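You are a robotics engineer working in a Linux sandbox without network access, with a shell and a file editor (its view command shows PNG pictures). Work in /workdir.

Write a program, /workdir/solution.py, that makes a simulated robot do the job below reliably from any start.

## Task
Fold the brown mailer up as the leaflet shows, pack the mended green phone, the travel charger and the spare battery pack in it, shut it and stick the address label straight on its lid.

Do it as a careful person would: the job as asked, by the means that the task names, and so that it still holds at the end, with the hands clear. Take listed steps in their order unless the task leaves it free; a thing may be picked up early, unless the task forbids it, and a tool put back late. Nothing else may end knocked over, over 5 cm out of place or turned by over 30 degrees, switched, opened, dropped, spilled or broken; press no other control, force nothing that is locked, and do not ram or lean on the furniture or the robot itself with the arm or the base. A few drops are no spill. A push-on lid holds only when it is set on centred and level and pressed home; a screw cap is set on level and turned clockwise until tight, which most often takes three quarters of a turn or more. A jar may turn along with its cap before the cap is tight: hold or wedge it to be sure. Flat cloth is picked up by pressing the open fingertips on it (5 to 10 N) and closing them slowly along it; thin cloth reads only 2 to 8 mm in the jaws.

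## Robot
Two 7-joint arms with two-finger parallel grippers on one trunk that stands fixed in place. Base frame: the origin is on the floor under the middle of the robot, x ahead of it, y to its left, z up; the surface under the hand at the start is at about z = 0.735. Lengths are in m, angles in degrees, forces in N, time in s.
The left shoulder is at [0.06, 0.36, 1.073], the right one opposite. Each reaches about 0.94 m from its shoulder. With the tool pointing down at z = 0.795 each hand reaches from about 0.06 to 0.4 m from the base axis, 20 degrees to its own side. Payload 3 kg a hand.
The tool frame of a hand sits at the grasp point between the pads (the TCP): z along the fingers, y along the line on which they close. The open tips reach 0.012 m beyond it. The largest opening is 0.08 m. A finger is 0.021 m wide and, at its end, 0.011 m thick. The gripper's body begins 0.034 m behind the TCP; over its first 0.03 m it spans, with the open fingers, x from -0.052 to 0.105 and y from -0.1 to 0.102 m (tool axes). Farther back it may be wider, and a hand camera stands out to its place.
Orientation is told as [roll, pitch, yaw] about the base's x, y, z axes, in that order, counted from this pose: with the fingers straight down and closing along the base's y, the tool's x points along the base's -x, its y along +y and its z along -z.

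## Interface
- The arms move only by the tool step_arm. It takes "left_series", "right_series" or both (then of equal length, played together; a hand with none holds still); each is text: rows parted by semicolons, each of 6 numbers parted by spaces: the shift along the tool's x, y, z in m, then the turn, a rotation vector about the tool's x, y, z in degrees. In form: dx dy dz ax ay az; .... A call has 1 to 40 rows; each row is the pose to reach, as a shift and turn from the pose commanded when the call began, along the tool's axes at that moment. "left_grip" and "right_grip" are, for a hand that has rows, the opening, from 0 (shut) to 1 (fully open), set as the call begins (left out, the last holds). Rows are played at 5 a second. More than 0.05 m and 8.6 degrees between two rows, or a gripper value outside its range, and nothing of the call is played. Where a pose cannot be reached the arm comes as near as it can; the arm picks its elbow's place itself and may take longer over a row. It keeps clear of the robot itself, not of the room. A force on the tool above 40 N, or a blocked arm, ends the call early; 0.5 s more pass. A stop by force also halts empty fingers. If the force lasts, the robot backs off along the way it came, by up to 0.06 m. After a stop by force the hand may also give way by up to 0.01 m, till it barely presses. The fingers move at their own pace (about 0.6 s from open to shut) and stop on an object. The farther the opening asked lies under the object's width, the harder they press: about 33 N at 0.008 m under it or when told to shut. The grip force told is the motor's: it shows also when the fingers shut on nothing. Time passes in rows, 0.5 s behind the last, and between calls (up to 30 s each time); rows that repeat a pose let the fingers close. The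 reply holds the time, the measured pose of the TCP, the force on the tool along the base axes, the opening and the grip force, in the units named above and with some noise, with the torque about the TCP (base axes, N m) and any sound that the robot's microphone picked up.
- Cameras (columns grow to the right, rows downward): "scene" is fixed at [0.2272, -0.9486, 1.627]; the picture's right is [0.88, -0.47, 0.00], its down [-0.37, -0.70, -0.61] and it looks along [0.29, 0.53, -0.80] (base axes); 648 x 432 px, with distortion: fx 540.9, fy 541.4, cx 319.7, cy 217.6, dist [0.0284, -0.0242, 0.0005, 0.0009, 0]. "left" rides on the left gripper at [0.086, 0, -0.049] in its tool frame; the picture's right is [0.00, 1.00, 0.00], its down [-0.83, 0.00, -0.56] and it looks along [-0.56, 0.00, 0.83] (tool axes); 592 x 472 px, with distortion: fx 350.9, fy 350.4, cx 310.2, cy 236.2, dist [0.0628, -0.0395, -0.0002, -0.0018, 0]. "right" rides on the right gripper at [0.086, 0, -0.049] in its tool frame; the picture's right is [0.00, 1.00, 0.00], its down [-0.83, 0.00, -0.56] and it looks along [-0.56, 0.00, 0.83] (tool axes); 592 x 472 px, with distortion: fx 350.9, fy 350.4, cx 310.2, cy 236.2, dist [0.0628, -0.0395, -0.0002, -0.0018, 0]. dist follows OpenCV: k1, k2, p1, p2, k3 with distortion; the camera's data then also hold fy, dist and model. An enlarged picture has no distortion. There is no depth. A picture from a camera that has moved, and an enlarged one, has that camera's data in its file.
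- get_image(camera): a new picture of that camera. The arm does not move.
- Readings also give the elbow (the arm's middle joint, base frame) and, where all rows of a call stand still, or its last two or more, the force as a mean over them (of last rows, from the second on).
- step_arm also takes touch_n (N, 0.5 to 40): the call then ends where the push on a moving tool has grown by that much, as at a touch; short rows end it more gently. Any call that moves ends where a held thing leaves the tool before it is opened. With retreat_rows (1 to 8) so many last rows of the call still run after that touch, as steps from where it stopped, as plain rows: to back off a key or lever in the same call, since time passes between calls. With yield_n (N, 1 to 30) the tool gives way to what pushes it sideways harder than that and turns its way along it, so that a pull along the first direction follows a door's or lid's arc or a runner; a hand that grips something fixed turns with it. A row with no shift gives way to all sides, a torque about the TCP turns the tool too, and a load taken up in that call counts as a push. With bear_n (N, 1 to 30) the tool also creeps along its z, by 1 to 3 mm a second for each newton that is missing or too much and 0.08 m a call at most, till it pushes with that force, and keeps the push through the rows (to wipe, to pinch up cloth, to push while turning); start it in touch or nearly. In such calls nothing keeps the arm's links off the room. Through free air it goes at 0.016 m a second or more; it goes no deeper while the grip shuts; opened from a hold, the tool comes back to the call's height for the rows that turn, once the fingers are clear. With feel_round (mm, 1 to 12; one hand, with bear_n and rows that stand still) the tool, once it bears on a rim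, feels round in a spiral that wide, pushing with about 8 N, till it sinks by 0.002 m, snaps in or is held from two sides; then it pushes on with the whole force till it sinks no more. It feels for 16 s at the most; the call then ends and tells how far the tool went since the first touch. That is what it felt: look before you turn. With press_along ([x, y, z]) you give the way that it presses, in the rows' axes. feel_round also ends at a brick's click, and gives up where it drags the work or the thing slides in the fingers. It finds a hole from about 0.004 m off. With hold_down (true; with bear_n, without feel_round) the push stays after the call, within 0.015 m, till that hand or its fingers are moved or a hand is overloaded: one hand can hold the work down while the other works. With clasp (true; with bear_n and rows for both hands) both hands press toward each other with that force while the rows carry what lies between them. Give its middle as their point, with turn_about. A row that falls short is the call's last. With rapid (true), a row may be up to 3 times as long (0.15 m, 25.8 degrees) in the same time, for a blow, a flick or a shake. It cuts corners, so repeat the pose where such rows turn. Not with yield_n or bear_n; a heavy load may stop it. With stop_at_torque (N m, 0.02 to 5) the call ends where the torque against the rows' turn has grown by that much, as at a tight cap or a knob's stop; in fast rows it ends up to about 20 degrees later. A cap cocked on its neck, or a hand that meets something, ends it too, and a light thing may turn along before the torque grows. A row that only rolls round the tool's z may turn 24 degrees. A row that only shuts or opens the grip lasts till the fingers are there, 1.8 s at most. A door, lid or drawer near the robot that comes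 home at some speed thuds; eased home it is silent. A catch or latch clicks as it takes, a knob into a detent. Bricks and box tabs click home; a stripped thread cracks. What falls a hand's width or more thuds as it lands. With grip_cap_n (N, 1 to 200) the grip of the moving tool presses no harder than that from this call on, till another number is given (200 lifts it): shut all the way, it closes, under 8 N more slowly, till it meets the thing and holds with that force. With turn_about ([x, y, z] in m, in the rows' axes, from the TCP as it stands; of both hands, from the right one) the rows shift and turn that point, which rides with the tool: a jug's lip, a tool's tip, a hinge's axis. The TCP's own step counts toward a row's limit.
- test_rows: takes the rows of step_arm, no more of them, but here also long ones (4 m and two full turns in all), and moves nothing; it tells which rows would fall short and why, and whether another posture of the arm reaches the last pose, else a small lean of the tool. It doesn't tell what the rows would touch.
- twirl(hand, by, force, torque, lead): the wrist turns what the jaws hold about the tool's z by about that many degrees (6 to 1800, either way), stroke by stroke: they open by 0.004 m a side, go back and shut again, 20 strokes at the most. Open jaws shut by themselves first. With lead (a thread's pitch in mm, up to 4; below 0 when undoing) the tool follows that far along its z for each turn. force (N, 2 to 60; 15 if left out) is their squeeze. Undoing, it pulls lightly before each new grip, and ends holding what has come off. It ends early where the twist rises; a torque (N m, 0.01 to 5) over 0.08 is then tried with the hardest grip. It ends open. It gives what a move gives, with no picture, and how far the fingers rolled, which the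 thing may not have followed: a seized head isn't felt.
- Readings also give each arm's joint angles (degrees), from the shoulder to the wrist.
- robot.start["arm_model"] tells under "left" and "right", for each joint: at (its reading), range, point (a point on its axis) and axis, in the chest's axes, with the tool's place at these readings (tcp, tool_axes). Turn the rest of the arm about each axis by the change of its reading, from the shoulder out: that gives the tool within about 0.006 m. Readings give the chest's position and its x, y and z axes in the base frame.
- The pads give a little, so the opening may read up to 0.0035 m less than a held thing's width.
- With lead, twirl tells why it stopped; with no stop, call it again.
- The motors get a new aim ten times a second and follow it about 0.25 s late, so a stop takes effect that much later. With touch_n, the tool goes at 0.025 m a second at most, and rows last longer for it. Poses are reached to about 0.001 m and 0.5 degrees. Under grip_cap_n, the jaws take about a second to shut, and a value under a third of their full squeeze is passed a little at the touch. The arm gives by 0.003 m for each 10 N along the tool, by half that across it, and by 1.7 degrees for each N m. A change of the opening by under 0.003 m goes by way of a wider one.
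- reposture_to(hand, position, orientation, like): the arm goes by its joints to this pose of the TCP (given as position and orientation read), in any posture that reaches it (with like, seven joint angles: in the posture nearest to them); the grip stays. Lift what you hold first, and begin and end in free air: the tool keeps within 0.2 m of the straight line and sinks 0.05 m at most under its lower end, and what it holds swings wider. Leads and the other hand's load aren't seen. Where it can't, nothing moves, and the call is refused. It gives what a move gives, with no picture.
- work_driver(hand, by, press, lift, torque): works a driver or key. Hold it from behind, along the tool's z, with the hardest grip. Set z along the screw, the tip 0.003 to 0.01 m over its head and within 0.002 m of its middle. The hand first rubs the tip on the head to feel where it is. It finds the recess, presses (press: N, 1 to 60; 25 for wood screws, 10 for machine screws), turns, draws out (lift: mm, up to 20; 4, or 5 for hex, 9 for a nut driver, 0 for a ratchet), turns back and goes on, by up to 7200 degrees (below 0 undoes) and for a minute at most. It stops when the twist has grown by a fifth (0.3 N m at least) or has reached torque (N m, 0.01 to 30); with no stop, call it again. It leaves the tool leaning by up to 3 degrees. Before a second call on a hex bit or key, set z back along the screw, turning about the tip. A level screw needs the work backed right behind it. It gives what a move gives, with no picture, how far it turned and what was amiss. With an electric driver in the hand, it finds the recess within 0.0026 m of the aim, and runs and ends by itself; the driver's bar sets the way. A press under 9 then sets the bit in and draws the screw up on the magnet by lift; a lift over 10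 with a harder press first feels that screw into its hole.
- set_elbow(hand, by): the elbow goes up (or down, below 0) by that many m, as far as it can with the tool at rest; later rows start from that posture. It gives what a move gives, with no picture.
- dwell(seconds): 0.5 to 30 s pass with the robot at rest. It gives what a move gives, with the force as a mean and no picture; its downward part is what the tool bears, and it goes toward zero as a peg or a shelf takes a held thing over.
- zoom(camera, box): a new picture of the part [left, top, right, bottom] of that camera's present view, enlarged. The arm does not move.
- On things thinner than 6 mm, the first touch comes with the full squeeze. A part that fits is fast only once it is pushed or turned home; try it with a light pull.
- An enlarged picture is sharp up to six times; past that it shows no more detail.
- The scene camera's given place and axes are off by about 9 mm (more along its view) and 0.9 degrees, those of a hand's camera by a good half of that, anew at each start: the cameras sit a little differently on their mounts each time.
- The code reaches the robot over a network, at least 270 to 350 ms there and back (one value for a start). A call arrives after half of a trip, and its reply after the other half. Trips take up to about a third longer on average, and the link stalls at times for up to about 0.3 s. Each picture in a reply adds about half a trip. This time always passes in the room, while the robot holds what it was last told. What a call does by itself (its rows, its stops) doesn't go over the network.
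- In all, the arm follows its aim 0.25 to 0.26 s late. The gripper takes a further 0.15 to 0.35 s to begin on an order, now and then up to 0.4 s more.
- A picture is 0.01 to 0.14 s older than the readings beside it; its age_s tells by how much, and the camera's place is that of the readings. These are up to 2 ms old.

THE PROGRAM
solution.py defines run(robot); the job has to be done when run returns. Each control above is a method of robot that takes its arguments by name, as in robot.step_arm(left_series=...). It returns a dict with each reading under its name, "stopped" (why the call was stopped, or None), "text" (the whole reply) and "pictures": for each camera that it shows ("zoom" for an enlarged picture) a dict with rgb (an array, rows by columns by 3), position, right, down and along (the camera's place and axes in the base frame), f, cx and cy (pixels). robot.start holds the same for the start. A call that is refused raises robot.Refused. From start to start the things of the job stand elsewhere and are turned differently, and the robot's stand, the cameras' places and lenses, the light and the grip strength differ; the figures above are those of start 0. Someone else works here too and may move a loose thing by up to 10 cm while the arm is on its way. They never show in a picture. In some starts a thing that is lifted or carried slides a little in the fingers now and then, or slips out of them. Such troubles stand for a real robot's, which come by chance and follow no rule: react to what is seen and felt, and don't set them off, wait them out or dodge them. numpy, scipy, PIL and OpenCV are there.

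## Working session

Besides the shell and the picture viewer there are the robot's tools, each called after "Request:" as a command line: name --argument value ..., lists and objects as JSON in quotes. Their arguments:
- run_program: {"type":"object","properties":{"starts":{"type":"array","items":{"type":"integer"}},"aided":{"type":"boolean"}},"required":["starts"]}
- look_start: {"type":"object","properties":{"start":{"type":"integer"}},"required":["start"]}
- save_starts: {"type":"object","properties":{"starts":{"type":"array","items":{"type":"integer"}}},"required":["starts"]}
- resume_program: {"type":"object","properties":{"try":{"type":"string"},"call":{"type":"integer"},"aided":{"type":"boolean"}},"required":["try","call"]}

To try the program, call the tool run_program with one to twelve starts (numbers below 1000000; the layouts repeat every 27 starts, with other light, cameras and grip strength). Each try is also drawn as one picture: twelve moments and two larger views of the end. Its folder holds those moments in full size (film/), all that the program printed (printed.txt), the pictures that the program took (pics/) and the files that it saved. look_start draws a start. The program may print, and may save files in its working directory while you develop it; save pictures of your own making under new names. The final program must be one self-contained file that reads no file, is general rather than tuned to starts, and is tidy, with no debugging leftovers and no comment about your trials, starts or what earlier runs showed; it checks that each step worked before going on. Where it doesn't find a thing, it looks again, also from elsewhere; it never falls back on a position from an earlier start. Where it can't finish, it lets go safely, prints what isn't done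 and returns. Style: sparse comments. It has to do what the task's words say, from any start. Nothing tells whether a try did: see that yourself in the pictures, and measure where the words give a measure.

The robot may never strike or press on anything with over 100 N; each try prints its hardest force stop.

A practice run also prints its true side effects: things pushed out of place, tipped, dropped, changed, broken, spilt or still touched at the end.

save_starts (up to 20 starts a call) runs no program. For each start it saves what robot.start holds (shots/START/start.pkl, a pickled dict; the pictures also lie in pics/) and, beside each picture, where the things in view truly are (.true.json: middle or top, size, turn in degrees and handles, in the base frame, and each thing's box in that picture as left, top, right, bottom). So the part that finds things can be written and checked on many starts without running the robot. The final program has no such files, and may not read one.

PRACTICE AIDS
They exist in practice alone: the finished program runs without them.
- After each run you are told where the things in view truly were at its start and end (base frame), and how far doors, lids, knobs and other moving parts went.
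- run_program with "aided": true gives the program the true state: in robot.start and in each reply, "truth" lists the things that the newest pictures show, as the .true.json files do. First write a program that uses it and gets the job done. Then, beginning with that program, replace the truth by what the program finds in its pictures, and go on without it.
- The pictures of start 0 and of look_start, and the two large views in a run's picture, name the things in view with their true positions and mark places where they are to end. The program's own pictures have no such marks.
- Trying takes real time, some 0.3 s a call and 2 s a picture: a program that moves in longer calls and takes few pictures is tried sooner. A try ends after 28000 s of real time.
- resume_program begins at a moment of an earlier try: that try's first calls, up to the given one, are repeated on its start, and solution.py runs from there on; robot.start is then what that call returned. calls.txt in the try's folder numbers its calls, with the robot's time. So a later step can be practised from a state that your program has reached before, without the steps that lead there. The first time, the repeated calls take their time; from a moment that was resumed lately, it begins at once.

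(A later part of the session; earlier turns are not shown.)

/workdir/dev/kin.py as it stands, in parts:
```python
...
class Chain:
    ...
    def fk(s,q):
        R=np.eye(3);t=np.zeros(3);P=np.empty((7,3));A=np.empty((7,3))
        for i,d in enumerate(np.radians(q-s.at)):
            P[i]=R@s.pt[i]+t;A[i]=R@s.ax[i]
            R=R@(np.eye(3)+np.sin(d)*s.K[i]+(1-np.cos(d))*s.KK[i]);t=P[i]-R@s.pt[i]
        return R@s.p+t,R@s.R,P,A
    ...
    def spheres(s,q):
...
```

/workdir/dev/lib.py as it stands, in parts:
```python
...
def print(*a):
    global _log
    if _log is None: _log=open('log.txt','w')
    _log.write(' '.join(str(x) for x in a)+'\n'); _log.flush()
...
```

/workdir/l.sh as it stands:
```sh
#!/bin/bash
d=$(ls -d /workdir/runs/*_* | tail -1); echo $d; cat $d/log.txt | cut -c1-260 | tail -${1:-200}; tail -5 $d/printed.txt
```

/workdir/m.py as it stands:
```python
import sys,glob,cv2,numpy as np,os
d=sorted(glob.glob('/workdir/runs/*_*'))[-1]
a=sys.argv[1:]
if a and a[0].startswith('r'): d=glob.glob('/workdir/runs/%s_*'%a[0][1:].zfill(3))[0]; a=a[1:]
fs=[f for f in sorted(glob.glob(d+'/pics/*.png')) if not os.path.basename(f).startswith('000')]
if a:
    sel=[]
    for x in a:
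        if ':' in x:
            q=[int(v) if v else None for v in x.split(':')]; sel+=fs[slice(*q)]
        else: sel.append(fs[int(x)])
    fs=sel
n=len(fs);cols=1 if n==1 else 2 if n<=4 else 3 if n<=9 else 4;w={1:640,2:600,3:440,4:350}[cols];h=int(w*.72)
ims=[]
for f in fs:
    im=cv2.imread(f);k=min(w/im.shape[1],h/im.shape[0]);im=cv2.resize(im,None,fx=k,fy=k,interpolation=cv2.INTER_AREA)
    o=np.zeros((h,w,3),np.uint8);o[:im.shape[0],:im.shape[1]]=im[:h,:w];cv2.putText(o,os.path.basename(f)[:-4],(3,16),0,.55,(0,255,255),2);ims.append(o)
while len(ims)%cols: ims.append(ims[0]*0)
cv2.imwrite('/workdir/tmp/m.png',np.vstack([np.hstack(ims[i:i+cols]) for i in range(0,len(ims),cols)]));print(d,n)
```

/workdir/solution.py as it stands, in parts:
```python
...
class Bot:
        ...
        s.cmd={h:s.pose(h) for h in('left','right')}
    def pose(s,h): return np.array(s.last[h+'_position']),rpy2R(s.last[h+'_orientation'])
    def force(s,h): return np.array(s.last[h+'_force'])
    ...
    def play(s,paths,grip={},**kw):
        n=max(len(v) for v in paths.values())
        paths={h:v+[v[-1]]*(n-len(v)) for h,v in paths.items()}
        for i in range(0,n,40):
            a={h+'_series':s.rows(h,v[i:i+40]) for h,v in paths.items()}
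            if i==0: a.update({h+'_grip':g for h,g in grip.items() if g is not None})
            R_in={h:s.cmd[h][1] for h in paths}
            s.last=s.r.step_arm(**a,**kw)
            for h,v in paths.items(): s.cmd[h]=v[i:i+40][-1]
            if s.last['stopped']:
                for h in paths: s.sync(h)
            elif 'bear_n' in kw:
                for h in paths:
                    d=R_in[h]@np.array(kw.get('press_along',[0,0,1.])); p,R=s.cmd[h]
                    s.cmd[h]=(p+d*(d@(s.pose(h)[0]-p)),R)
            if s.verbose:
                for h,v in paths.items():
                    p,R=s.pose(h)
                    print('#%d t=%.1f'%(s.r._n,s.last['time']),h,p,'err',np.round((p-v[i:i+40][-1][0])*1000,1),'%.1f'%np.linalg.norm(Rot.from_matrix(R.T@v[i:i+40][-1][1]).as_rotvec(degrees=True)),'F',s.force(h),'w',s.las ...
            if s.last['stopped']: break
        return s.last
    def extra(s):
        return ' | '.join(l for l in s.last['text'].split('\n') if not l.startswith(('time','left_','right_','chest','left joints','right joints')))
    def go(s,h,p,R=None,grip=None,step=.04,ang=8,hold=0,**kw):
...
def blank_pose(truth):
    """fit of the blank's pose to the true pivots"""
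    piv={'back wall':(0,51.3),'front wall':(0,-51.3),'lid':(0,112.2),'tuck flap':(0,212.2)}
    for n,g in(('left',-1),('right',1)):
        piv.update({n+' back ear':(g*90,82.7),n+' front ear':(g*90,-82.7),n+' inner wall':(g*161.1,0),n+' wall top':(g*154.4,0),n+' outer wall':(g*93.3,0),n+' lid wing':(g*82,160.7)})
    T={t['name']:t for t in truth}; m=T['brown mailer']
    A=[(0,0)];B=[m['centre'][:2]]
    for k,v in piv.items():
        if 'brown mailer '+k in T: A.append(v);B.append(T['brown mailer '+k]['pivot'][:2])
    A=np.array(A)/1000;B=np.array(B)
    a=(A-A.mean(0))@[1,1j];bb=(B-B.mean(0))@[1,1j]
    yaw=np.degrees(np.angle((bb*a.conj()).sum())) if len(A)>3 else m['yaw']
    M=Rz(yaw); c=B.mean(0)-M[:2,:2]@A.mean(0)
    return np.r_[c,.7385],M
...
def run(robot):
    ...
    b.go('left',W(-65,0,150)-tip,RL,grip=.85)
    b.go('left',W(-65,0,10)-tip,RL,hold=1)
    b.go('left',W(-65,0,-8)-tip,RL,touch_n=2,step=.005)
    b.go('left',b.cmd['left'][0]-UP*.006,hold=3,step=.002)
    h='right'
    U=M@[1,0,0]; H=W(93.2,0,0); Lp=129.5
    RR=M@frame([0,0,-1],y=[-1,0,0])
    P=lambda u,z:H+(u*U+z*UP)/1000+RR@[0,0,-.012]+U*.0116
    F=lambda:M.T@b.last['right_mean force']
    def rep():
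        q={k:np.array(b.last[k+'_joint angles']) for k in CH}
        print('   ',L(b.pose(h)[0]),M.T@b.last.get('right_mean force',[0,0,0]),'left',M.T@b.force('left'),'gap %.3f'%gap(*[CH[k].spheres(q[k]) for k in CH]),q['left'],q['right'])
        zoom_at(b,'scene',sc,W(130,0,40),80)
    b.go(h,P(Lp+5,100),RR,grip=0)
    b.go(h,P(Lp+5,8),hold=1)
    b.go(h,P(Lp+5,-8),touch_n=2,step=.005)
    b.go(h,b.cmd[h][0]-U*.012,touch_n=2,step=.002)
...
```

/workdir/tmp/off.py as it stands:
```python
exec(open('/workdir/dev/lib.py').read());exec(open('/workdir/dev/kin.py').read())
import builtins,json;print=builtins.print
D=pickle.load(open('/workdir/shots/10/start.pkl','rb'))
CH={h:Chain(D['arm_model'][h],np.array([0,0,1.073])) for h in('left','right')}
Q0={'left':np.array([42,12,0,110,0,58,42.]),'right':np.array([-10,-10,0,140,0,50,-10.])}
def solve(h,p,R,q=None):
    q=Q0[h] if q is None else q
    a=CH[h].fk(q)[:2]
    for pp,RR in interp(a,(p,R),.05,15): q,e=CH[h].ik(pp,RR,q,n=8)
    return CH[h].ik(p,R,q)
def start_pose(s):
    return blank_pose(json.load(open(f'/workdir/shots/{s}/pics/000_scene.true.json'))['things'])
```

```bash
cd /workdir; ./l.sh; python3 m.py
```

```text
/workdir/runs/017_start15
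#2 t=3.4 left [ 0.4827 -0.2874  0.9276] err [ 0.4 34.1 23.8] 17.1 F [0.4 0.1 0.2] w 0.068 left hand out of reach, approached as far as the arm can: row 13 (row 13: the arm would meet the other arm; short by 0.004 m and 2.0 degrees)
#3 t=5.2 left [ 0.4876 -0.2799  0.7852] err [ 5.3 41.6 21.4] 17.0 F [ 0.2  0.4 -0.5] w 0.068 
#4 t=6.9 left [ 0.489  -0.2787  0.7688] err [ 6.7 42.8 23. ] 17.1 F [-0.1 -0.3  0.3] w 0.068 
#5 t=9.2 left [ 0.4902 -0.2789  0.7624] err [ 7.9 42.6 22.6] 17.0 F [-0.3  0.9  0.3] w 0.068 
#6 t=11.8 right [ 0.5923 -0.5993  0.85  ] err [ 0.9  1.5 -0.5] 0.4 F [0.8 0.  0.9] w 0.0004 
#7 t=13.6 right [ 0.5908 -0.6011  0.7588] err [-0.6 -0.3  0.3] 0.4 F [-0.2  0.   0.8] w 0.0004 
#8 t=15.3 right [ 0.5913 -0.6016  0.7491] err [-0.1 -0.8  6.6] 0.4 F [-0.7 -0.4 -0.2] w 0.0004 stopped in row 4 (right hand): touch
#9 t=17.4 right [ 0.5877 -0.5901  0.7491] err [0.8 0.3 0. ] 0.1 F [-0.7 -0.5  0.6] w 0.0004 
#10 t=18.8 right [ 0.5877 -0.5902  0.7491] err [ 0.9 -0.2  0. ] 0.0 F [-0.2  0.2 -0.7] w 0.0004 
    [228.1043   0.3944  10.6   ] [ 0.4767 -0.1539 -0.32  ] left [ 0.1908 -0.6112  0.4   ] gap 0.141 [ 77.4  62.9 -27.5  79.   61.4  31.7 111.7] [-17.7  37.6  -5.2 118.6   8.2  24.3 -50.5]
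  pic #11 scene BW=0 FW=0 LBE=0 LFE=0 LIW=-0 LOW=0 LWT=-0 RIW=-0 ROW=0 RWT=-0 [([0.504, -0.372, 0.738], -69.0, 0)]
#12 t=21.3 right [ 0.5865 -0.5883  0.758 ] err [-0.1  1.4 -0.1] 0.5 F [ 1.1 -1.1  0.3] w 0.0004 
      t 4 F [-0.2779 -0.2994  0.19  ]
#13 t=23.2 right [ 0.5863 -0.5869  0.7668] err [ 0.3  1.2 -0.2] 0.5 F [-1.   1.2 -0.7] w 0.0004 
      t 8 F [-0.0966 -0.2199  0.08  ]
#14 t=25.1 right [ 0.5845 -0.585   0.7752] err [-0.7  1.  -0.5] 0.5 F [0.3 0.2 0.2] w 0.0004 
      t 12 F [0.0832 0.2681 0.02  ]
    [222.0966  -0.6953  36.7   ] [0.0832 0.2681 0.02  ] left [-0.3158  0.016  -0.6   ] gap 0.133 [ 77.4  62.9 -27.5  79.   61.4  31.7 111.7] [-16.5  33.3  -6.1 121.3   7.1  25.4 -49.6]
  pic #15 scene BW=0 FW=0 LBE=0 LFE=0 LIW=-0 LOW=0 LWT=-0 RIW=-0 ROW=0 RWT=-0 [([0.503, -0.372, 0.738], -69.0, 0)]
#16 t=27.9 right [ 0.5821 -0.5781  0.7925] err [-0.8  1.9  0.2] 0.5 F [ 0.9 -0.1 -0.2] w 0.0004 
      t 20 F [-0.1654 -0.2038  0.12  ]
#17 t=30.5 right [ 0.5776 -0.5688  0.8112] err [-1.3  1.  -0.1] 0.5 F [ 0.  -0.8 -0.3] w 0.0004 
      t 30 F [ 0.0288 -0.1186  0.09  ]
    [204.4965  -1.231   72.7   ] [ 0.0288 -0.1186  0.09  ] left [-1.0974  0.2138  0.3   ] gap 0.118 [ 77.4  62.9 -27.5  79.   61.4  31.7 111.7] [-14.6  27.   -6.9 125.2   6.   27.8 -47.6]
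  pic #18 scene BW=0 FW=0 LBE=0 LFE=0 LIW=-0 LOW=0 LWT=-0 RIW=-0 ROW=0 RWT=-0 [([0.503, -0.372, 0.738], -69.0, 0)]
#19 t=33.5 right [ 0.5728 -0.5562  0.8277] err [-1.2  1.  -0.5] 0.5 F [ 0.4 -0.3 -0.4] w 0.0004 
      t 40 F [ 0.0304 -0.087   0.23  ]
#20 t=36.0 right [ 0.5676 -0.5411  0.842 ] err [-0.5  1.1 -0.3] 0.5 F [ 0.5 -0.1  0.5] w 0.0004 
      t 50 F [-0.0459  0.1575  0.29  ]
    [175.0565  -0.472  103.5   ] [-0.0459  0.1575  0.29  ] left [ 0.393  -0.3681  0.3   ] gap 0.095 [ 77.4  62.9 -27.5  79.   61.4  31.7 111.7] [-11.9  20.5  -7.3 129.8   4.5  29.6 -44.3]
  pic #21 scene BW=0 FW=0 LBE=0 LFE=0 LIW=-0 LOW=0 LWT=-0 RIW=-0 ROW=0 RWT=-0 [([0.503, -0.372, 0.738], -69.0, 0)]
#22 t=39.1 right [ 0.5621 -0.5239  0.8527] err [ 0.6  1.5 -0.6] 0.5 F [-0.3  0.1 -0.2] w 0.0004 
      t 60 F [ 0.0486 -0.0405  0.05  ]
    [157.0341   0.6601 114.2   ] [ 0.0486 -0.0405  0.05  ] left [-0.1046 -0.818   0.6   ] gap 0.082 [ 77.4  62.9 -27.5  79.   61.4  31.7 111.7] [-10.4  17.7  -7.3 132.1   3.8  30.  -42.2]
  pic #23 scene BW=0 FW=0 LBE=0 LFE=0 LIW=-0 LOW=0 LWT=-0 RIW=-0 ROW=0 RWT=-0 [([0.503, -0.372, 0.738], -69.0, 0)]
#24 t=42.2 right [ 0.5679 -0.54    0.8428] err [-0.2  2.2  0.5] 0.5 F [-0.3  0.1 -0.2] w 0.0004 
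    [174.141    0.2075 104.3   ] [0.4781 0.1247 0.07  ] left [ 0.2999 -0.3318 -0.2   ] gap 0.094 [ 77.4  62.9 -27.5  79.   61.3  31.7 111.7] [-11.9  20.4  -7.2 129.8   4.5  29.7 -44.1]
  pic #25 scene BW=0 FW=0 LBE=0 LFE=0 LIW=-0 LOW=0 LWT=-0 RIW=-0 ROW=0 RWT=-0 [([0.503, -0.372, 0.738], -69.0, 0)]
#26 t=45.4 right [ 0.5738 -0.5562  0.8278] err [-0.2  1.  -0.4] 0.5 F [0.  0.2 0. ] w 0.0004 
    [191.3774  -0.1883  89.3   ] [ 0.1209  0.1997 -0.26  ] left [0.3681 0.393  0.    ] gap 0.107 [ 77.4  62.9 -27.5  79.   61.3  31.7 111.7] [-13.4  23.7  -7.  127.3   5.2  28.9 -46. ]
  pic #27 scene BW=0 FW=0 LBE=0 LFE=0 LIW=-0 LOW=0 LWT=-0 RIW=-0 ROW=0 RWT=-0 [([0.503, -0.372, 0.738], -69.0, 0)]
#28 t=48.5 right [ 0.5799 -0.5684  0.8116] err [1.  1.4 0.2] 0.5 F [-0.3  0.3  0.1] w 0.0004 
    [204.9604   1.057   73.1   ] [-0.1706  0.1954  0.01  ] left [ 0.1703 -0.3886  0.    ] gap 0.118 [ 77.4  62.9 -27.5  79.   61.3  31.7 111.7] [-14.7  27.1  -6.7 124.8   5.8  28.1 -47.4]
  pic #29 scene BW=0 FW=0 LBE=0 LFE=0 LIW=-0 LOW=0 LWT=-0 RIW=-0 ROW=0 RWT=-0 [([0.503, -0.372, 0.738], -69.0, 0)]
#30 t=51.5 right [ 0.5836 -0.5785  0.7927] err [0.7 1.5 0.4] 0.5 F [-0.4 -0.5  0.9] w 0.0004 
    [215.7144   0.8303  54.2   ] [ 0.157   0.0997 -0.23  ] left [0.4453 0.0408 0.2   ] gap 0.128 [ 77.4  62.9 -27.5  79.   61.3  31.7 111.7] [-15.9  30.5  -6.2 122.7   6.3  26.7 -48.5]
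  pic #31 scene BW=0 FW=0 LBE=0 LFE=0 LIW=-0 LOW=0 LWT=-0 RIW=-0 ROW=0 RWT=-0 [([0.503, -0.372, 0.738], -69.0, 0)]
#32 t=53.2 right [ 0.5967 -0.6178  0.7921] err [-0.7 -0.5 -0.2] 0.5 F [-0.1 -0.3  0. ] w 0.0004 
    [257.0875  -1.2598  53.6   ] [0. 0. 0.] left [-0.818   0.1046 -0.2   ] gap 0.169 [ 77.4  62.8 -27.5  79.   61.3  31.7 111.7] [-19.1  33.8  -6.3 116.4   6.5  29.8 -51.5]
  pic #33 scene BW=0 FW=0 LBE=0 LFE=0 LIW=-0 LLW=0 LOW=0 LWT=-0 RIW=-0 RWT=-0 [([0.503, -0.372, 0.738], -69.0, 0)]
    [257.0875  -1.2598  53.6   ] [0. 0. 0.] left [-0.818   0.1046 -0.2   ] gap 0.169 [ 77.4  62.8 -27.5  79.   61.3  31.7 111.7] [-19.1  33.8  -6.3 116.4   6.5  29.8 -51.5]
  pic #35 scene BW=0 FW=0 LBE=0 LFE=0 LIW=-0 LLW=0 LOW=0 LWT=-0 RIW=-0 RWT=-0 [([0.503, -0.372, 0.738], -69.0, 0)]
/workdir/runs/017_start15 11
```

View /workdir/tmp/rect.png

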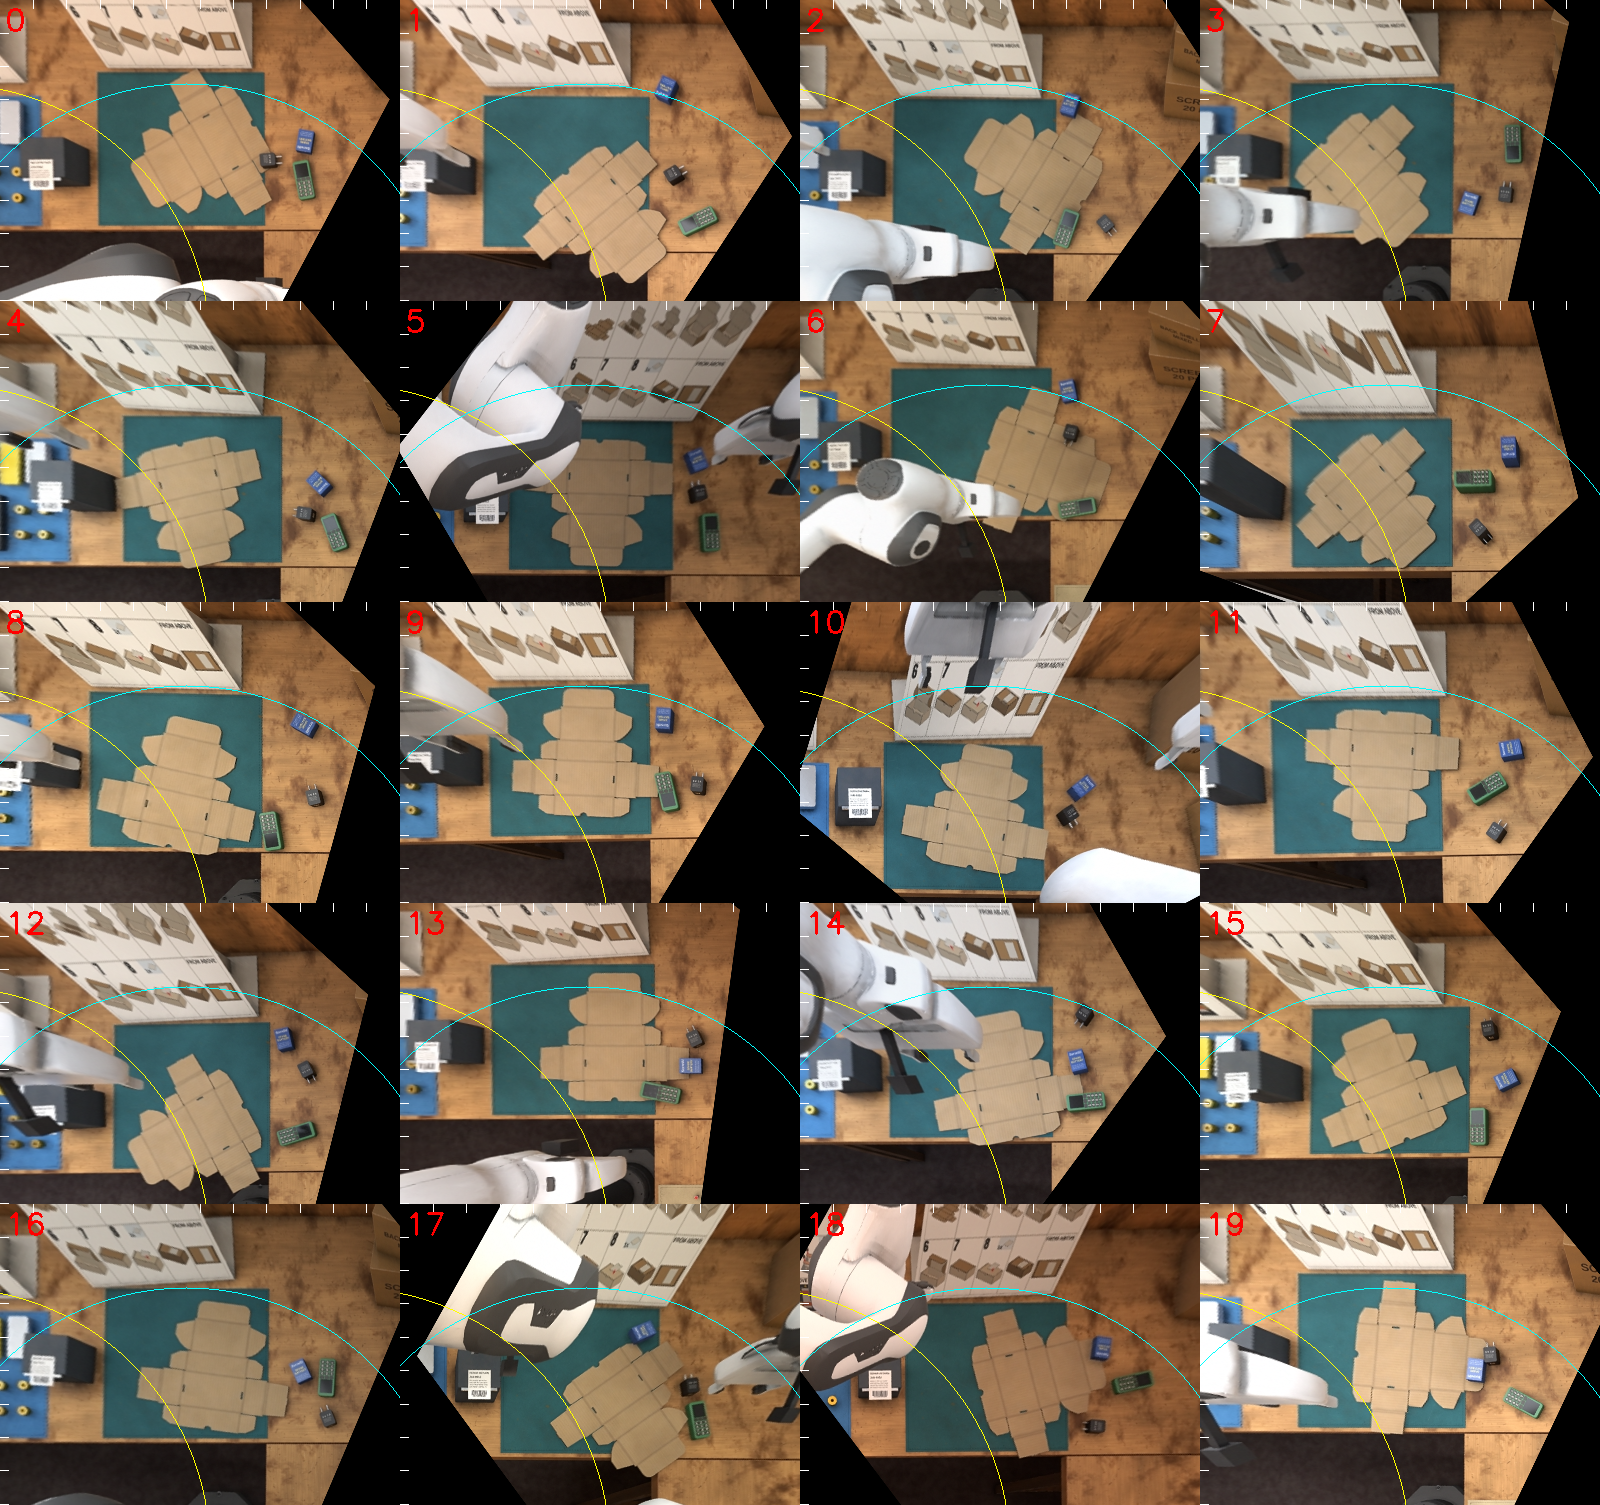

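```bash
cd /workdir && python3 - <<'E'
exec(open('tmp/off.py').read())
for s in range(20):
    T={}
    for cam in('scene','left','right'):
        for t in json.load(open(f'shots/{s}/pics/000_{cam}.true.json'))['things']: T[t['name']]=t
    d=pickle.load(open(f'shots/{s}/start.pkl','rb'))
    g=lambda k:(T[k]['centre'][:2],T[k].get('yaw')) if k in T else None
    print(s,g('brown mailer'),'feed',g('label feeder'),'R',d['right_position'][:3],'L',d['left_position'][:3],'cam',np.round(d['pictures']['scene']['position'],2))
E
```

```text
0 ([0.656, -0.478], 29.0) feed ([0.576, -0.034], -89.0) R [0.1924, -0.7584, 1.0445] L [0.4801, -0.0705, 1.0057] cam [ 0.23 -0.95  1.63]
1 ([0.5, -0.385], 130.0) feed ([0.566, 0.015], -90.0) R [0.3768, -0.4544, 1.0805] L [0.4793, -0.0749, 1.0236] cam [ 0.12 -1.02  1.42]
2 ([0.556, -0.543], -31.0) feed ([0.566, 0.015], -90.0) R [0.3034, -0.4697, 1.0557] L [0.5402, -0.0963, 0.9964] cam [ 0.26 -0.86  1.61]
3 ([0.608, -0.251], 135.0) feed ([0.623, 0.014], -89.0) R [0.4398, -0.4627, 1.0037] L [0.6553, -0.0095, 0.9786] cam [ 0.41 -1.01  1.53]
4 ([0.565, -0.37], 103.0) feed ([0.516, -0.085], -90.0) R [0.4466, -0.525, 1.0403] L [0.4802, -0.0689, 1.0148] cam [ 0.18 -1.19  1.37]
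5 ([0.591, -0.381], 88.0) feed ([0.505, -0.037], -89.0) R [0.4706, -0.5144, 1.0266] L [0.4837, -0.0391, 1.0196] cam [0.11 0.08 1.59]
6 ([0.633, -0.465], 160.0) feed ([0.662, 0.021], -88.0) R [0.4197, -0.5242, 1.0127] L [0.5173, -0.0208, 1.0776] cam [ 0.25 -1.05  1.89]
7 ([0.547, -0.282], 132.0) feed ([0.509, 0.017], -95.0) R [0.4519, -0.4967, 1.0045] L [0.602, -0.1163, 0.9722] cam [-0.09 -1.03  1.13]
8 ([0.47, -0.364], -102.0) feed ([0.582, -0.031], -92.0) R [0.4684, -0.5195, 1.0532] L [0.642, -0.0271, 1.0254] cam [ 0.31 -1.16  1.4 ]
9 ([0.58, -0.36], -93.0) feed ([0.616, 0.015], -90.0) R [0.4601, -0.4753, 1.0213] L [0.485, -0.0148, 1.0247] cam [ 0.17 -1.    1.37]
10 ([0.437, -0.342], -99.0) feed ([0.501, 0.023], -89.0) R [0.344, -0.5243, 1.0476] L [0.4768, -0.0895, 1.0521] cam [-0.11  0.16  1.48]
11 ([0.661, -0.39], 86.0) feed ([0.559, 0.015], -87.0) R [0.3996, -0.4663, 1.0764] L [0.5212, -0.0219, 1.0584] cam [ 0.07 -1.05  1.35]
12 ([0.45, -0.431], 28.0) feed ([0.489, -0.031], -87.0) R [0.4595, -0.519, 1.0128] L [0.4067, -0.0544, 1.0468] cam [ 0.3  -1.11  1.39]
13 ([0.616, -0.436], -90.0) feed ([0.666, 0.015], -90.0) R [0.3806, -0.5635, 0.9727] L [0.4761, -0.094, 1.0407] cam [ 0.5  -1.    1.47]
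14 ([0.515, -0.426], -79.0) feed ([0.598, 0.016], -87.0) R [0.4574, -0.4917, 1.0293] L [0.4799, -0.0719, 0.988] cam [ 0.14 -0.89  1.48]
15 ([0.504, -0.378], -69.0) feed ([0.572, -0.032], -87.0) R [0.3991, -0.4147, 1.0683] L [0.4756, -0.0951, 1.0493] cam [ 0.24 -1.1   1.35]
16 ([0.55, -0.443], -97.0) feed ([0.628, -0.03], -93.0) R [0.1923, -0.7585, 1.0465] L [0.4791, -0.0756, 0.9831] cam [ 0.28 -1.02  1.59]
17 ([0.544, -0.471], 126.0) feed ([0.566, -0.035], -90.0) R [0.4078, -0.5492, 0.985] L [0.4836, -0.0379, 0.9931] cam [0.06 0.11 1.51]
18 ([0.565, -0.447], -166.0) feed ([0.576, -0.032], -90.0) R [0.1926, -0.7582, 1.0347] L [0.5782, -0.0005, 0.9898] cam [0.18 0.04 1.62]
19 ([0.616, -0.397], 175.0) feed ([0.612, -0.031], -92.0) R [0.3876, -0.5484, 1.0708] L [0.4825, -0.05, 0.9714] cam [ 0.27 -1.08  1.49]
```

```bash
cd /workdir && cat > dev/core.py <<'E'
import numpy as np, cv2, time, pickle
from scipy.spatial.transform import Rotation as Rot
np.set_printoptions(precision=1,suppress=True,linewidth=200)
_log=None
def print(*a):
    global _log
    if _log is None: _log=open('log.txt','w')
    _log.write(' '.join(str(x) for x in a)+'\n'); _log.flush()
def short(k): return ''.join(w[0] for w in k.replace('brown mailer ','').split()).upper()
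R0=np.diag([-1.,1.,-1.])
X,Y,UP=np.eye(3)
HANDS=('left','right')
class Trouble(Exception): pass
def sin(a): return np.sin(np.radians(a))
def cos(a): return np.cos(np.radians(a))
def norm(v): return float(np.linalg.norm(v))
def rpy2R(o): return Rot.from_euler('xyz',o,degrees=True).as_matrix()@R0
def R2rpy(R): return Rot.from_matrix(R@R0.T).as_euler('xyz',degrees=True)
def unit(v):
    v=np.array(v,float); return v/norm(v)
def rot(axis,deg): return Rot.from_rotvec(unit(axis)*deg,degrees=True).as_matrix()
def Rz(d): return rot(UP,d)
def rotvec(R): return Rot.from_matrix(R).as_rotvec(degrees=True)
def frame(z,x=None,y=None):
    z=unit(z)
    if x is not None:
        x=np.array(x,float); x=unit(x-z*(x@z)); return np.c_[x,np.cross(z,x),z]
    y=np.array(y,float); y=unit(y-z*(y@z)); return np.c_[np.cross(y,z),y,z]
def interp(a,b,step=40,ang=8):
    rv=rotvec(a[1].T@b[1])
    n=int(max(1,np.ceil(norm(b[0]-a[0])/step),np.ceil(norm(rv)/ang)))
    return [(a[0]+(b[0]-a[0])*k/n,a[1]@Rot.from_rotvec(rv*k/n,degrees=True).as_matrix()) for k in range(1,n+1)]
class Bot:
    """All lengths in mm."""
    def __init__(s,robot):
        s.r=robot; s.last=robot.start; s.ref=(np.zeros(3),np.eye(3)); s.truth={}
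        s.cmd={h:s.pose(h) for h in HANDS}
    def pose(s,h): return np.array(s.last[h+'_position'])*1000,rpy2R(s.last[h+'_orientation'])
    def force(s,h): return np.array(s.last.get(h+'_mean force',s.last[h+'_force']))
    def width(s,h): return s.last[h+'_gripper_width']*1000
    def joints(s,h): return np.array(s.last[h+'_joint angles'])
    def sync(s,h): s.cmd[h]=s.pose(h)
    def rows(s,h,poses):
        p0,Ra=s.cmd[h]
        return ';'.join(' '.join('%.5f'%v for v in np.r_[Ra.T@(p-p0)/1000,rotvec(Ra.T@R)]) for p,R in poses)
    def log(s,h,goal):
        p,R=s.pose(h); c,M=s.ref
        ex=' | '.join(l for l in s.last['text'].split('\n') if not l.startswith(('time','left_','right_','chest','left joints','right joints','stops so')))
        print('#%d t=%.0f'%(s.r._n,s.last['time']),h[0],M.T@(p-c),'err',M.T@(p-goal[0]),'%.1f'%norm(rotvec(R.T@goal[1])),'F',M.T@s.force(h),'w %.1f'%s.width(h),
              'touch' if 'as much as was asked' in ex else ex[:200])
    def play(s,paths,grip={},soft=False,**kw):
        n=max(len(v) for v in paths.values())
        paths={h:v+[v[-1]]*(n-len(v)) for h,v in paths.items()}
        for i in range(0,n,40):
            a={h+'_series':s.rows(h,v[i:i+40]) for h,v in paths.items()}
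            if i==0: a.update({h+'_grip':min(1,g/80) for h,g in grip.items() if g is not None})
            old=dict(s.cmd)
            s.last=s.r.step_arm(**a,**kw)
            for h,v in paths.items():
                goal=s.cmd[h]=v[i:i+40][-1]; p=s.pose(h)[0]
                s.log(h,goal)
                if s.last['stopped']:
                    line=[old[h]]+v[i:i+40]
                    fine=[q for u,w in zip(line,line[1:]) for q in interp(u,w,.1,.2)]+[old[h]]
                    s.cmd[h]=min(fine,key=lambda q:norm(q[0]-p))
                    if 'as much as was asked' not in s.last['text']: s.sync(h)
                elif 'bear_n' in kw:
                    d=old[h][1]@np.array(kw.get('press_along',[0,0,1.]))
                    s.cmd[h]=(goal[0]+d*(d@(p-goal[0])),goal[1])
            if 'out of reach' in s.last['text']:
                for h in paths: s.sync(h)
                print([s.joints(h) for h in HANDS])
                if not soft: raise Trouble('out of reach')
            if s.last['stopped']:
                if not soft and 'as much as was asked' not in s.last['text']: raise Trouble(s.last['stopped'])
                break
        return s.last
    def via(s,h,poses,grip=None,step=40,ang=8,hold=0,**kw):
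        path=[];cur=s.cmd[h]
        for q in poses:
            q=(np.array(q[0],float),q[1]); path+=interp(cur,q,step,ang); cur=q
        return s.play({h:path+[path[-1]]*hold},{h:grip},**kw)
    def go(s,h,p,R=None,**kw): return s.via(h,[(p,s.cmd[h][1] if R is None else R)],**kw)
    def shift(s,h,d,**kw): return s.go(h,s.cmd[h][0]+d,**kw)
    def exact(s,h,p,R=None,tol=.6,n=2,**kw):
        R=s.cmd[h][1] if R is None else R
        s.go(h,p,R,hold=1,**kw)
        for i in range(n):
            if norm(s.pose(h)[0]-p)<tol: break
            s.sync(h); s.go(h,p,R,hold=1)
        s.sync(h)
    def touch(s,h,d,force=2,step=4):
        return bool(s.shift(h,d,touch_n=force,step=step)['stopped'])
    def pic(s,cam,box=None,show=True):
        r=s.r.get_image(camera=cam) if box is None else s.r.zoom(camera=cam,box=[float(v) for v in box])
        if 'truth' in r:
            s.truth={t['name']:t for t in r['truth']}
            if show: print('  pic #%d'%s.r._n,cam,' '.join('%s=%.0f'%(short(k),t['now']) for k,t in sorted(s.truth.items()) if 'now' in t),[(t['centre'],t['yaw'],t['tilt']) for k,t in s.truth.items() if k=='brown mailer'])
        return list(r['pictures'].values())[0]
def project(pic,P):
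    R=np.array([pic['right'],pic['down'],pic['along']]);q=(np.array(P)-np.array(pic['position'])*1000)@R.T
    z=np.maximum(q[...,2],1);x=q[...,0]/z;y=q[...,1]/z
    if pic.get('dist') is not None:
        k1,k2,p1,p2,k3=pic['dist'];r2=np.minimum(x*x+y*y,1.6);g=1+k1*r2+k2*r2**2+k3*r2**3
        x,y=x*g+2*p1*x*y+p2*(r2+2*x*x),y*g+p1*(r2+2*y*y)+2*p2*x*y
    return np.stack([pic['f']*x+pic['cx'],pic.get('fy',pic['f'])*y+pic['cy']],-1)
def zoom_at(b,cam,ref,P,half):
    u,v=project(ref,P); H,W=ref['rgb'].shape[:2]; hh=half*H/W
    u=np.clip(u,half,W-half); v=np.clip(v,hh,H-hh)
    return b.pic(cam,[u-half,v-hh,u+half,v+hh])
def blank_pose(truth):
    piv={'back wall':(0,51.3),'front wall':(0,-51.3)}
    T={t['name']:t for t in truth}; m=T['brown mailer']
    flat=all(abs(t.get('now',0))<2 for t in truth)
    if flat: piv.update({'lid':(0,112.2),'tuck flap':(0,212.2)})
    for n,g in(('left',-1),('right',1)):
        piv.update({n+' outer wall':(g*93.3,0)})
        if flat: piv.update({n+' back ear':(g*90,82.7),n+' front ear':(g*90,-82.7),n+' inner wall':(g*161.1,0),n+' wall top':(g*154.4,0),n+' lid wing':(g*82,160.7)})
    A=[(0,0)];B=[m['centre'][:2]]
    for k,v in piv.items():
        if 'brown mailer '+k in T: A.append(v);B.append(T['brown mailer '+k]['pivot'][:2])
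    A=np.array(A);B=np.array(B)*1000
    a=(A-A.mean(0))@[1,1j];bb=(B-B.mean(0))@[1,1j]
    yaw=np.degrees(np.angle((bb*a.conj()).sum())) if len(A)>3 else m['yaw']
    M=Rz(yaw); c=B.mean(0)-M[:2,:2]@A.mean(0)
    return np.r_[c,738.5],M
E
cat > dev/e7.py <<'E'
def run(robot):
    b=Bot(robot)
    c,M=b.ref=blank_pose(robot.start['truth'])
    W=lambda *p:c+M@np.array(p)
    sc=robot.start['pictures']['scene']
    def rep(): zoom_at(b,'scene',sc,W(0,120,70),90)
    h='right'
    U=M@Y; H=W(20,51.3,0); Lp=215.7
    RR=M@frame(-UP,x=X)
    P=lambda u,z:H+u*U+z*UP+12*UP+U*11.6
    b.go(h,P(Lp+5,150),RR,grip=0)
    RL=M@frame(-UP,x=-Y)
    b.via('left',[(W(-115,-22,150),RL),(W(-115,-22,22),RL)],grip=80,hold=1)
    b.touch('left',-UP*16)
    b.shift('left',-UP*6,hold=3,step=2)
    print(b.joints('left'),b.joints('right'))
    b.go(h,P(Lp+5,6),hold=1)
    b.touch(h,-UP*14)
    b.touch(h,-U*12,3,2)
    b.shift(h,-U*.7,hold=2)
    def arc(a):
        r=Lp-np.interp(a,[0,5,15,30,55,80],[0,1.5,3.5,4.5,5,13]); return P(r*cos(a),r*sin(a))
    off=b.cmd[h][0]-arc(0); t0=0
    for t in (3,9,18,30,60,90):
        b.via(h,[(arc(x)+off,RR) for x in np.arange(t0+1.5,t+.1,1.5)],hold=3); t0=t
        if t>=18: rep()
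        if t==18 and abs(b.truth['brown mailer back wall']['now'])<3: return
    b.shift(h,U*40+UP*0,step=10); b.shift(h,U*60+UP*10,step=10); rep()
    robot.dwell(seconds=10); rep()
    b.shift(h,UP*50)
    def flap(bw,l,tf,r=42):
        a=np.cumsum([bw,l,tf]); u=[60.9,100,r]@cos(a); z=[60.9,100,r]@sin(a)
        return H+u*U+z*UP,M@frame([0,-cos(a[2]),-sin(a[2])],x=X)
    T=lambda k:b.truth['brown mailer '+k]['now']
    a=np.array([T('back wall'),T('lid'),T('tuck flap')])
    b.go(h,*flap(*a,r=90),grip=80)
    b.exact(h,*flap(*a),n=1)
    b.shift(h,0,grip=0,hold=4); rep()
    for nxt in([88,-25,0],[90,-45,35],[90,-80,80],[104,-104,104],[90,-90,90]):
        b.via(h,[flap(*q) for q in np.linspace(a,nxt,9)[1:]],hold=3); a=np.array(nxt); rep()
    b.shift(h,0,grip=80,hold=4); rep()
    b.shift(h,UP*80); robot.dwell(seconds=20); rep()
E
cat dev/core.py dev/e7.py > solution.py
```

```text
(no output)
```

Request:
run_program --starts '[15]' --aided true

```text
start 15: the program crashed; ended at 6 s after 2 calls; force stops 0; side effects: none; picture: runs/018_start15/film.png
truly, at the start (base frame, m): brown mailer middle [0.504, -0.378, 0.738], turned -69.0 degrees; mended green phone middle [0.439, -0.641, 0.743], turned -89.0 degrees; brown mailer inside top [0.508, -0.376, 0.74], turned -69.0 degrees; travel charger middle [0.737, -0.673, 0.745], turned -80.0 degrees; spare battery pack middle [0.579, -0.725, 0.743], turned 26.0 degrees; address label middle [0.529, -0.034, 0.81], turned -87.0 degrees; label feeder middle [0.572, -0.032, 0.772], turned -87.0 degrees; brown mailer left inner wall middle [0.435, -0.2, 0.738], turned to -0.0 degrees (shut 90.0, open 0.0); brown mailer front wall middle [0.428, -0.407, 0.738], turned to 0.0 degrees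 (shut 90.0, open 0.0); brown mailer left wall top middle [0.447, -0.231, 0.738], turned to -0.0 degrees (shut 90.0, open 0.0); brown mailer left front ear middle [0.388, -0.302, 0.738], turned to -0.0 degrees (shut 90.0, open 0.0); brown mailer left back ear middle [0.538, -0.243, 0.738], turned to 0.0 degrees (shut 90.0, open 0.0); brown mailer right front ear middle [0.471, -0.512, 0.738], turned to -0.0 degrees (shut 90.0, open 0.0); brown mailer left outer wall middle [0.459, -0.262, 0.738], turned to -0.0 degrees (shut 90.0, open 0.0); brown mailer left lid wing middle [0.618, -0.221, 0.738], turned to 0.0 degrees (shut 90.0, open 0.0); thumb nut middle [0.44, 0.105, 0.744], turned 90.0 degrees
truly, at the end (base frame, m): brown mailer middle [0.504, -0.378, 0.738], turned -69.0 degrees; mended green phone middle [0.439, -0.641, 0.743], turned -89.0 degrees; brown mailer inside top [0.508, -0.376, 0.74], turned -69.0 degrees; travel charger middle [0.737, -0.673, 0.745], turned -80.0 degrees; spare battery pack middle [0.579, -0.725, 0.743], turned 26.0 degrees; address label middle [0.529, -0.034, 0.81], turned -87.0 degrees; leaflet middle [0.915, -0.316, 0.868], turned -91.0 degrees; brown mailer tuck flap middle [0.727, -0.29, 0.738], turned to -0.0 degrees (shut 90.0, open 0.0); brown mailer left wall top middle [0.447, -0.231, 0.738], turned to -0.0 degrees (shut 90.0, open 0.0); brown mailer left outer wall middle [0.459, -0.262, 0.738], turned to -0.0 degrees (shut 90.0, open 0.0); brown mailer left inner wall middle [0.435, -0.2, 0.738], turned to -0.0 degrees (shut 90.0, open 0.0); brown mailer lid middle [0.656, -0.318, 0.738], turned to -0.0 degrees (shut 90.0, open 0.0); brown mailer left back ear middle [0.538, -0.243, 0.738], turned to 0.0 degrees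 (shut 90.0, open 0.0); brown mailer left front ear middle [0.388, -0.302, 0.738], turned to -0.0 degrees (shut 90.0, open 0.0); brown mailer right lid wing middle [0.694, -0.415, 0.738], turned to 0.0 degrees (shut 90.0, open 0.0); brown mailer left lid wing middle [0.618, -0.221, 0.738], turned to 0.0 degrees (shut 90.0, open 0.0)
truly, parts that move: brown mailer left inner wall turns from 90 (shut) to 0 (open) degrees: -0 at the start, -0 to -0 on the way, -0 at the end; brown mailer front wall turns from 90 (shut) to 0 (open) degrees: 0 at the start, 0 to 0 on the way, 0 at the end; brown mailer left wall top turns from 90 (shut) to 0 (open) degrees: -0 at the start, -0 to -0 on the way, -0 at the end; brown mailer left front ear turns from 90 (shut) to 0 (open) degrees: -0 at the start, -0 to -0 on the way, -0 at the end; brown mailer left back ear turns from 90 (shut) to 0 (open) degrees: 0 at the start, 0 to 0 on the way, 0 at the end; brown mailer right front ear turns from 90 (shut) to 0 (open) degrees: -0 at the start, -0 to -0 on the way, -0 at the end; brown mailer left outer wall turns from 90 (shut) to 0 (open) degrees: -0 at the start, -0 to -0 on the way, -0 at the end; brown mailer left lid wing turns from 90 (shut) to 0 (open) degrees: 0 at the start, 0 to 0 on the way, 0 at the end
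Traceback (most recent call last):
  File "solution.py", line 139, in run
    b.via('left',[(W(-115,-22,150),RL),(W(-115,-22,22),RL)],grip=80,hold=1)
    ~~~~~^^^^^^^^^^^^^^^^^^^^^^^^^^^^^^^^^^^^^^^^^^^^^^^^^^^^^^^^^^^^^^^^^^
  File "solution.py", line 82, in via
    return s.play({h:path+[path[-1]]*hold},{h:grip},**kw)
           ~~~~~~^^^^^^^^^^^^^^^^^^^^^^^^^^^^^^^^^^^^^^^^
  File "solution.py", line 73, in play
    if not soft: raise Trouble('out of reach')
                 ^^^^^^^^^^^^^^^^^^^^^^^^^^^^^
<run_path>.Trouble: out of reach
```

```bash
cd /workdir; ./l.sh; python3 m.py
```

```text
/workdir/runs/018_start15
#2 t=4 r [ 18.9 284.3 163.8] err [-1.1  0.7  1.8] 0.4 F [ 0.7 -0.8  0.3] w 0.0 
#3 t=6 l [-154.     0.   187.2] err [-39.   22.  165.2] 5.1 F [-0.2  0.1 -0.7] w 79.8 left hand out of reach, approached as far as the arm can: row 6 (row 6: the arm would meet the other arm; short by 0.024 m and 2.0 degrees)
[array([53.1, 37.2,  4.8, 86.3, -3.7, 56.8, 75.1]), array([  -0.4,   40.8,    7.4,   84. ,   -5.6,   55.5, -103.1])]
           ~~~~~~^^^^^^^^^^^^^^^^^^^^^^^^^^^^^^^^^^^^^^^^
  File "solution.py", line 73, in play
    if not soft: raise Trouble('out of reach')
                 ^^^^^^^^^^^^^^^^^^^^^^^^^^^^^
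<run_path>.Trouble: out of reachTraceback (most recent call last):
  File "/workdir/m.py", line 19, in <module>
    cv2.imwrite('/workdir/tmp/m.png',np.vstack([np.hstack(ims[i:i+cols]) for i in range(0,len(ims),cols)]));print(d,n)
                                     ~~~~~~~~~^^^^^^^^^^^^^^^^^^^^^^^^^^^^^^^^^^^^^^^^^^^^^^^^^^^^^^^^^^^^
    return _nx.concatenate(arrs, 0, dtype=dtype, casting=casting)
           ~~~~~~~~~~~~~~~^^^^^^^^^^^^^^^^^^^^^^^^^^^^^^^^^^^^^^^
ValueError: need at least one array to concatenate
```

```bash
cd /workdir && python3 - <<'E'
exec(open('tmp/off.py').read())
for ql,qr in (([53.1, 37.2,  4.8, 86.3, -3.7, 56.8, 75.1],[  -0.4,   40.8,    7.4,   84. ,   -5.6,   55.5, -103.1]),([ 29.9,58.6,39.6,100.5,67.3,-20.,82.3],[ 116.5,-4.7,-124.5,169.3,-25.8,8.9,-93.8])):
    ql=np.array(ql);qr=np.array(qr)
    a=CH['left'].spheres(ql);b=CH['right'].spheres(qr)
    d=np.linalg.norm(a[:,None,:3]-b[None,:,:3],axis=2)-a[:,None,3]-b[None,:,3]
    i,j=np.unravel_index(d.argmin(),d.shape);print(d.min(),i,j,len(a),a[i],b[j])
    for h,q in(('left',ql),('right',qr)):
        p,R,P,A=CH[h].fk(q);print(p);print(np.c_[P,A])
E
```

```text
0.024615009839267496 30 36 42 [ 0.4475 -0.2354  1.1675  0.05  ] [ 0.5257 -0.3302  1.2225  0.06  ]
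[ 0.4479 -0.2345  0.9255]
[[ 0.06    0.36    1.073   0.      0.     -1.    ]
 [ 0.06    0.36    1.073   0.7997  0.6005  0.    ]
 [ 0.1747  0.2072  1.3247 -0.363   0.4834 -0.7966]
 [ 0.2085  0.1507  1.275   0.8369  0.545  -0.0506]
 [ 0.4022 -0.1599  1.1327 -0.4323  0.7148  0.5497]
 [ 0.4022 -0.1599  1.1327  0.8568  0.5156  0.0032]
 [ 0.4477 -0.2348  1.0255 -0.0015 -0.0039  1.    ]]
[ 0.7761 -0.2921  0.9025]
[[ 0.06   -0.36    1.073   0.      0.      1.    ]
 [ 0.06   -0.36    1.073   0.0069  1.      0.    ]
 [ 0.2665 -0.3614  1.3122  0.6535 -0.0045  0.7569]
 [ 0.3285 -0.3513  1.2587 -0.0906  0.9923  0.0842]
 [ 0.6888 -0.3057  1.1094  0.8158  0.1224 -0.5653]
 [ 0.6888 -0.3057  1.1094 -0.1458  0.9893  0.0037]
 [ 0.776  -0.2925  1.0025  0.0007  0.0039 -1.    ]]
0.044903489045330106 23 0 42 [ 0.4526 -0.2464  0.8557  0.022 ] [ 0.453  -0.3322  0.8614  0.019 ]
[ 0.4377 -0.2075  0.7553]
[[ 0.06    0.36    1.073   0.      0.     -1.    ]
 [ 0.06    0.36    1.073   0.4985  0.8669  0.    ]
 [ 0.2938  0.2255  1.2376 -0.7399  0.4254 -0.5211]
 [ 0.2963  0.1635  1.1833  0.672   0.5024 -0.5441]
 [ 0.3165 -0.1369  0.931   0.105   0.6626  0.7416]
 [ 0.3165 -0.1369  0.931  -0.417   0.7063 -0.5721]
 [ 0.4167 -0.1538  0.8369 -0.2102  0.5375  0.8167]]
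[ 0.3747 -0.3626  0.8093]
[[ 0.06   -0.36    1.073   0.      0.      1.    ]
 [ 0.06   -0.36    1.073  -0.8949 -0.4462  0.    ]
 [ 0.0715 -0.3831  1.3879  0.0365 -0.0732  0.9966]
 [ 0.1531 -0.3945  1.3841  0.1403  0.9878  0.0675]
 [ 0.2907 -0.3889  1.0163  0.148   0.0464 -0.9879]
 [ 0.2907 -0.3889  1.0163 -0.2997  0.954  -0.0001]
 [ 0.3747 -0.3626  0.9093  0.0003  0.     -1.    ]]
```

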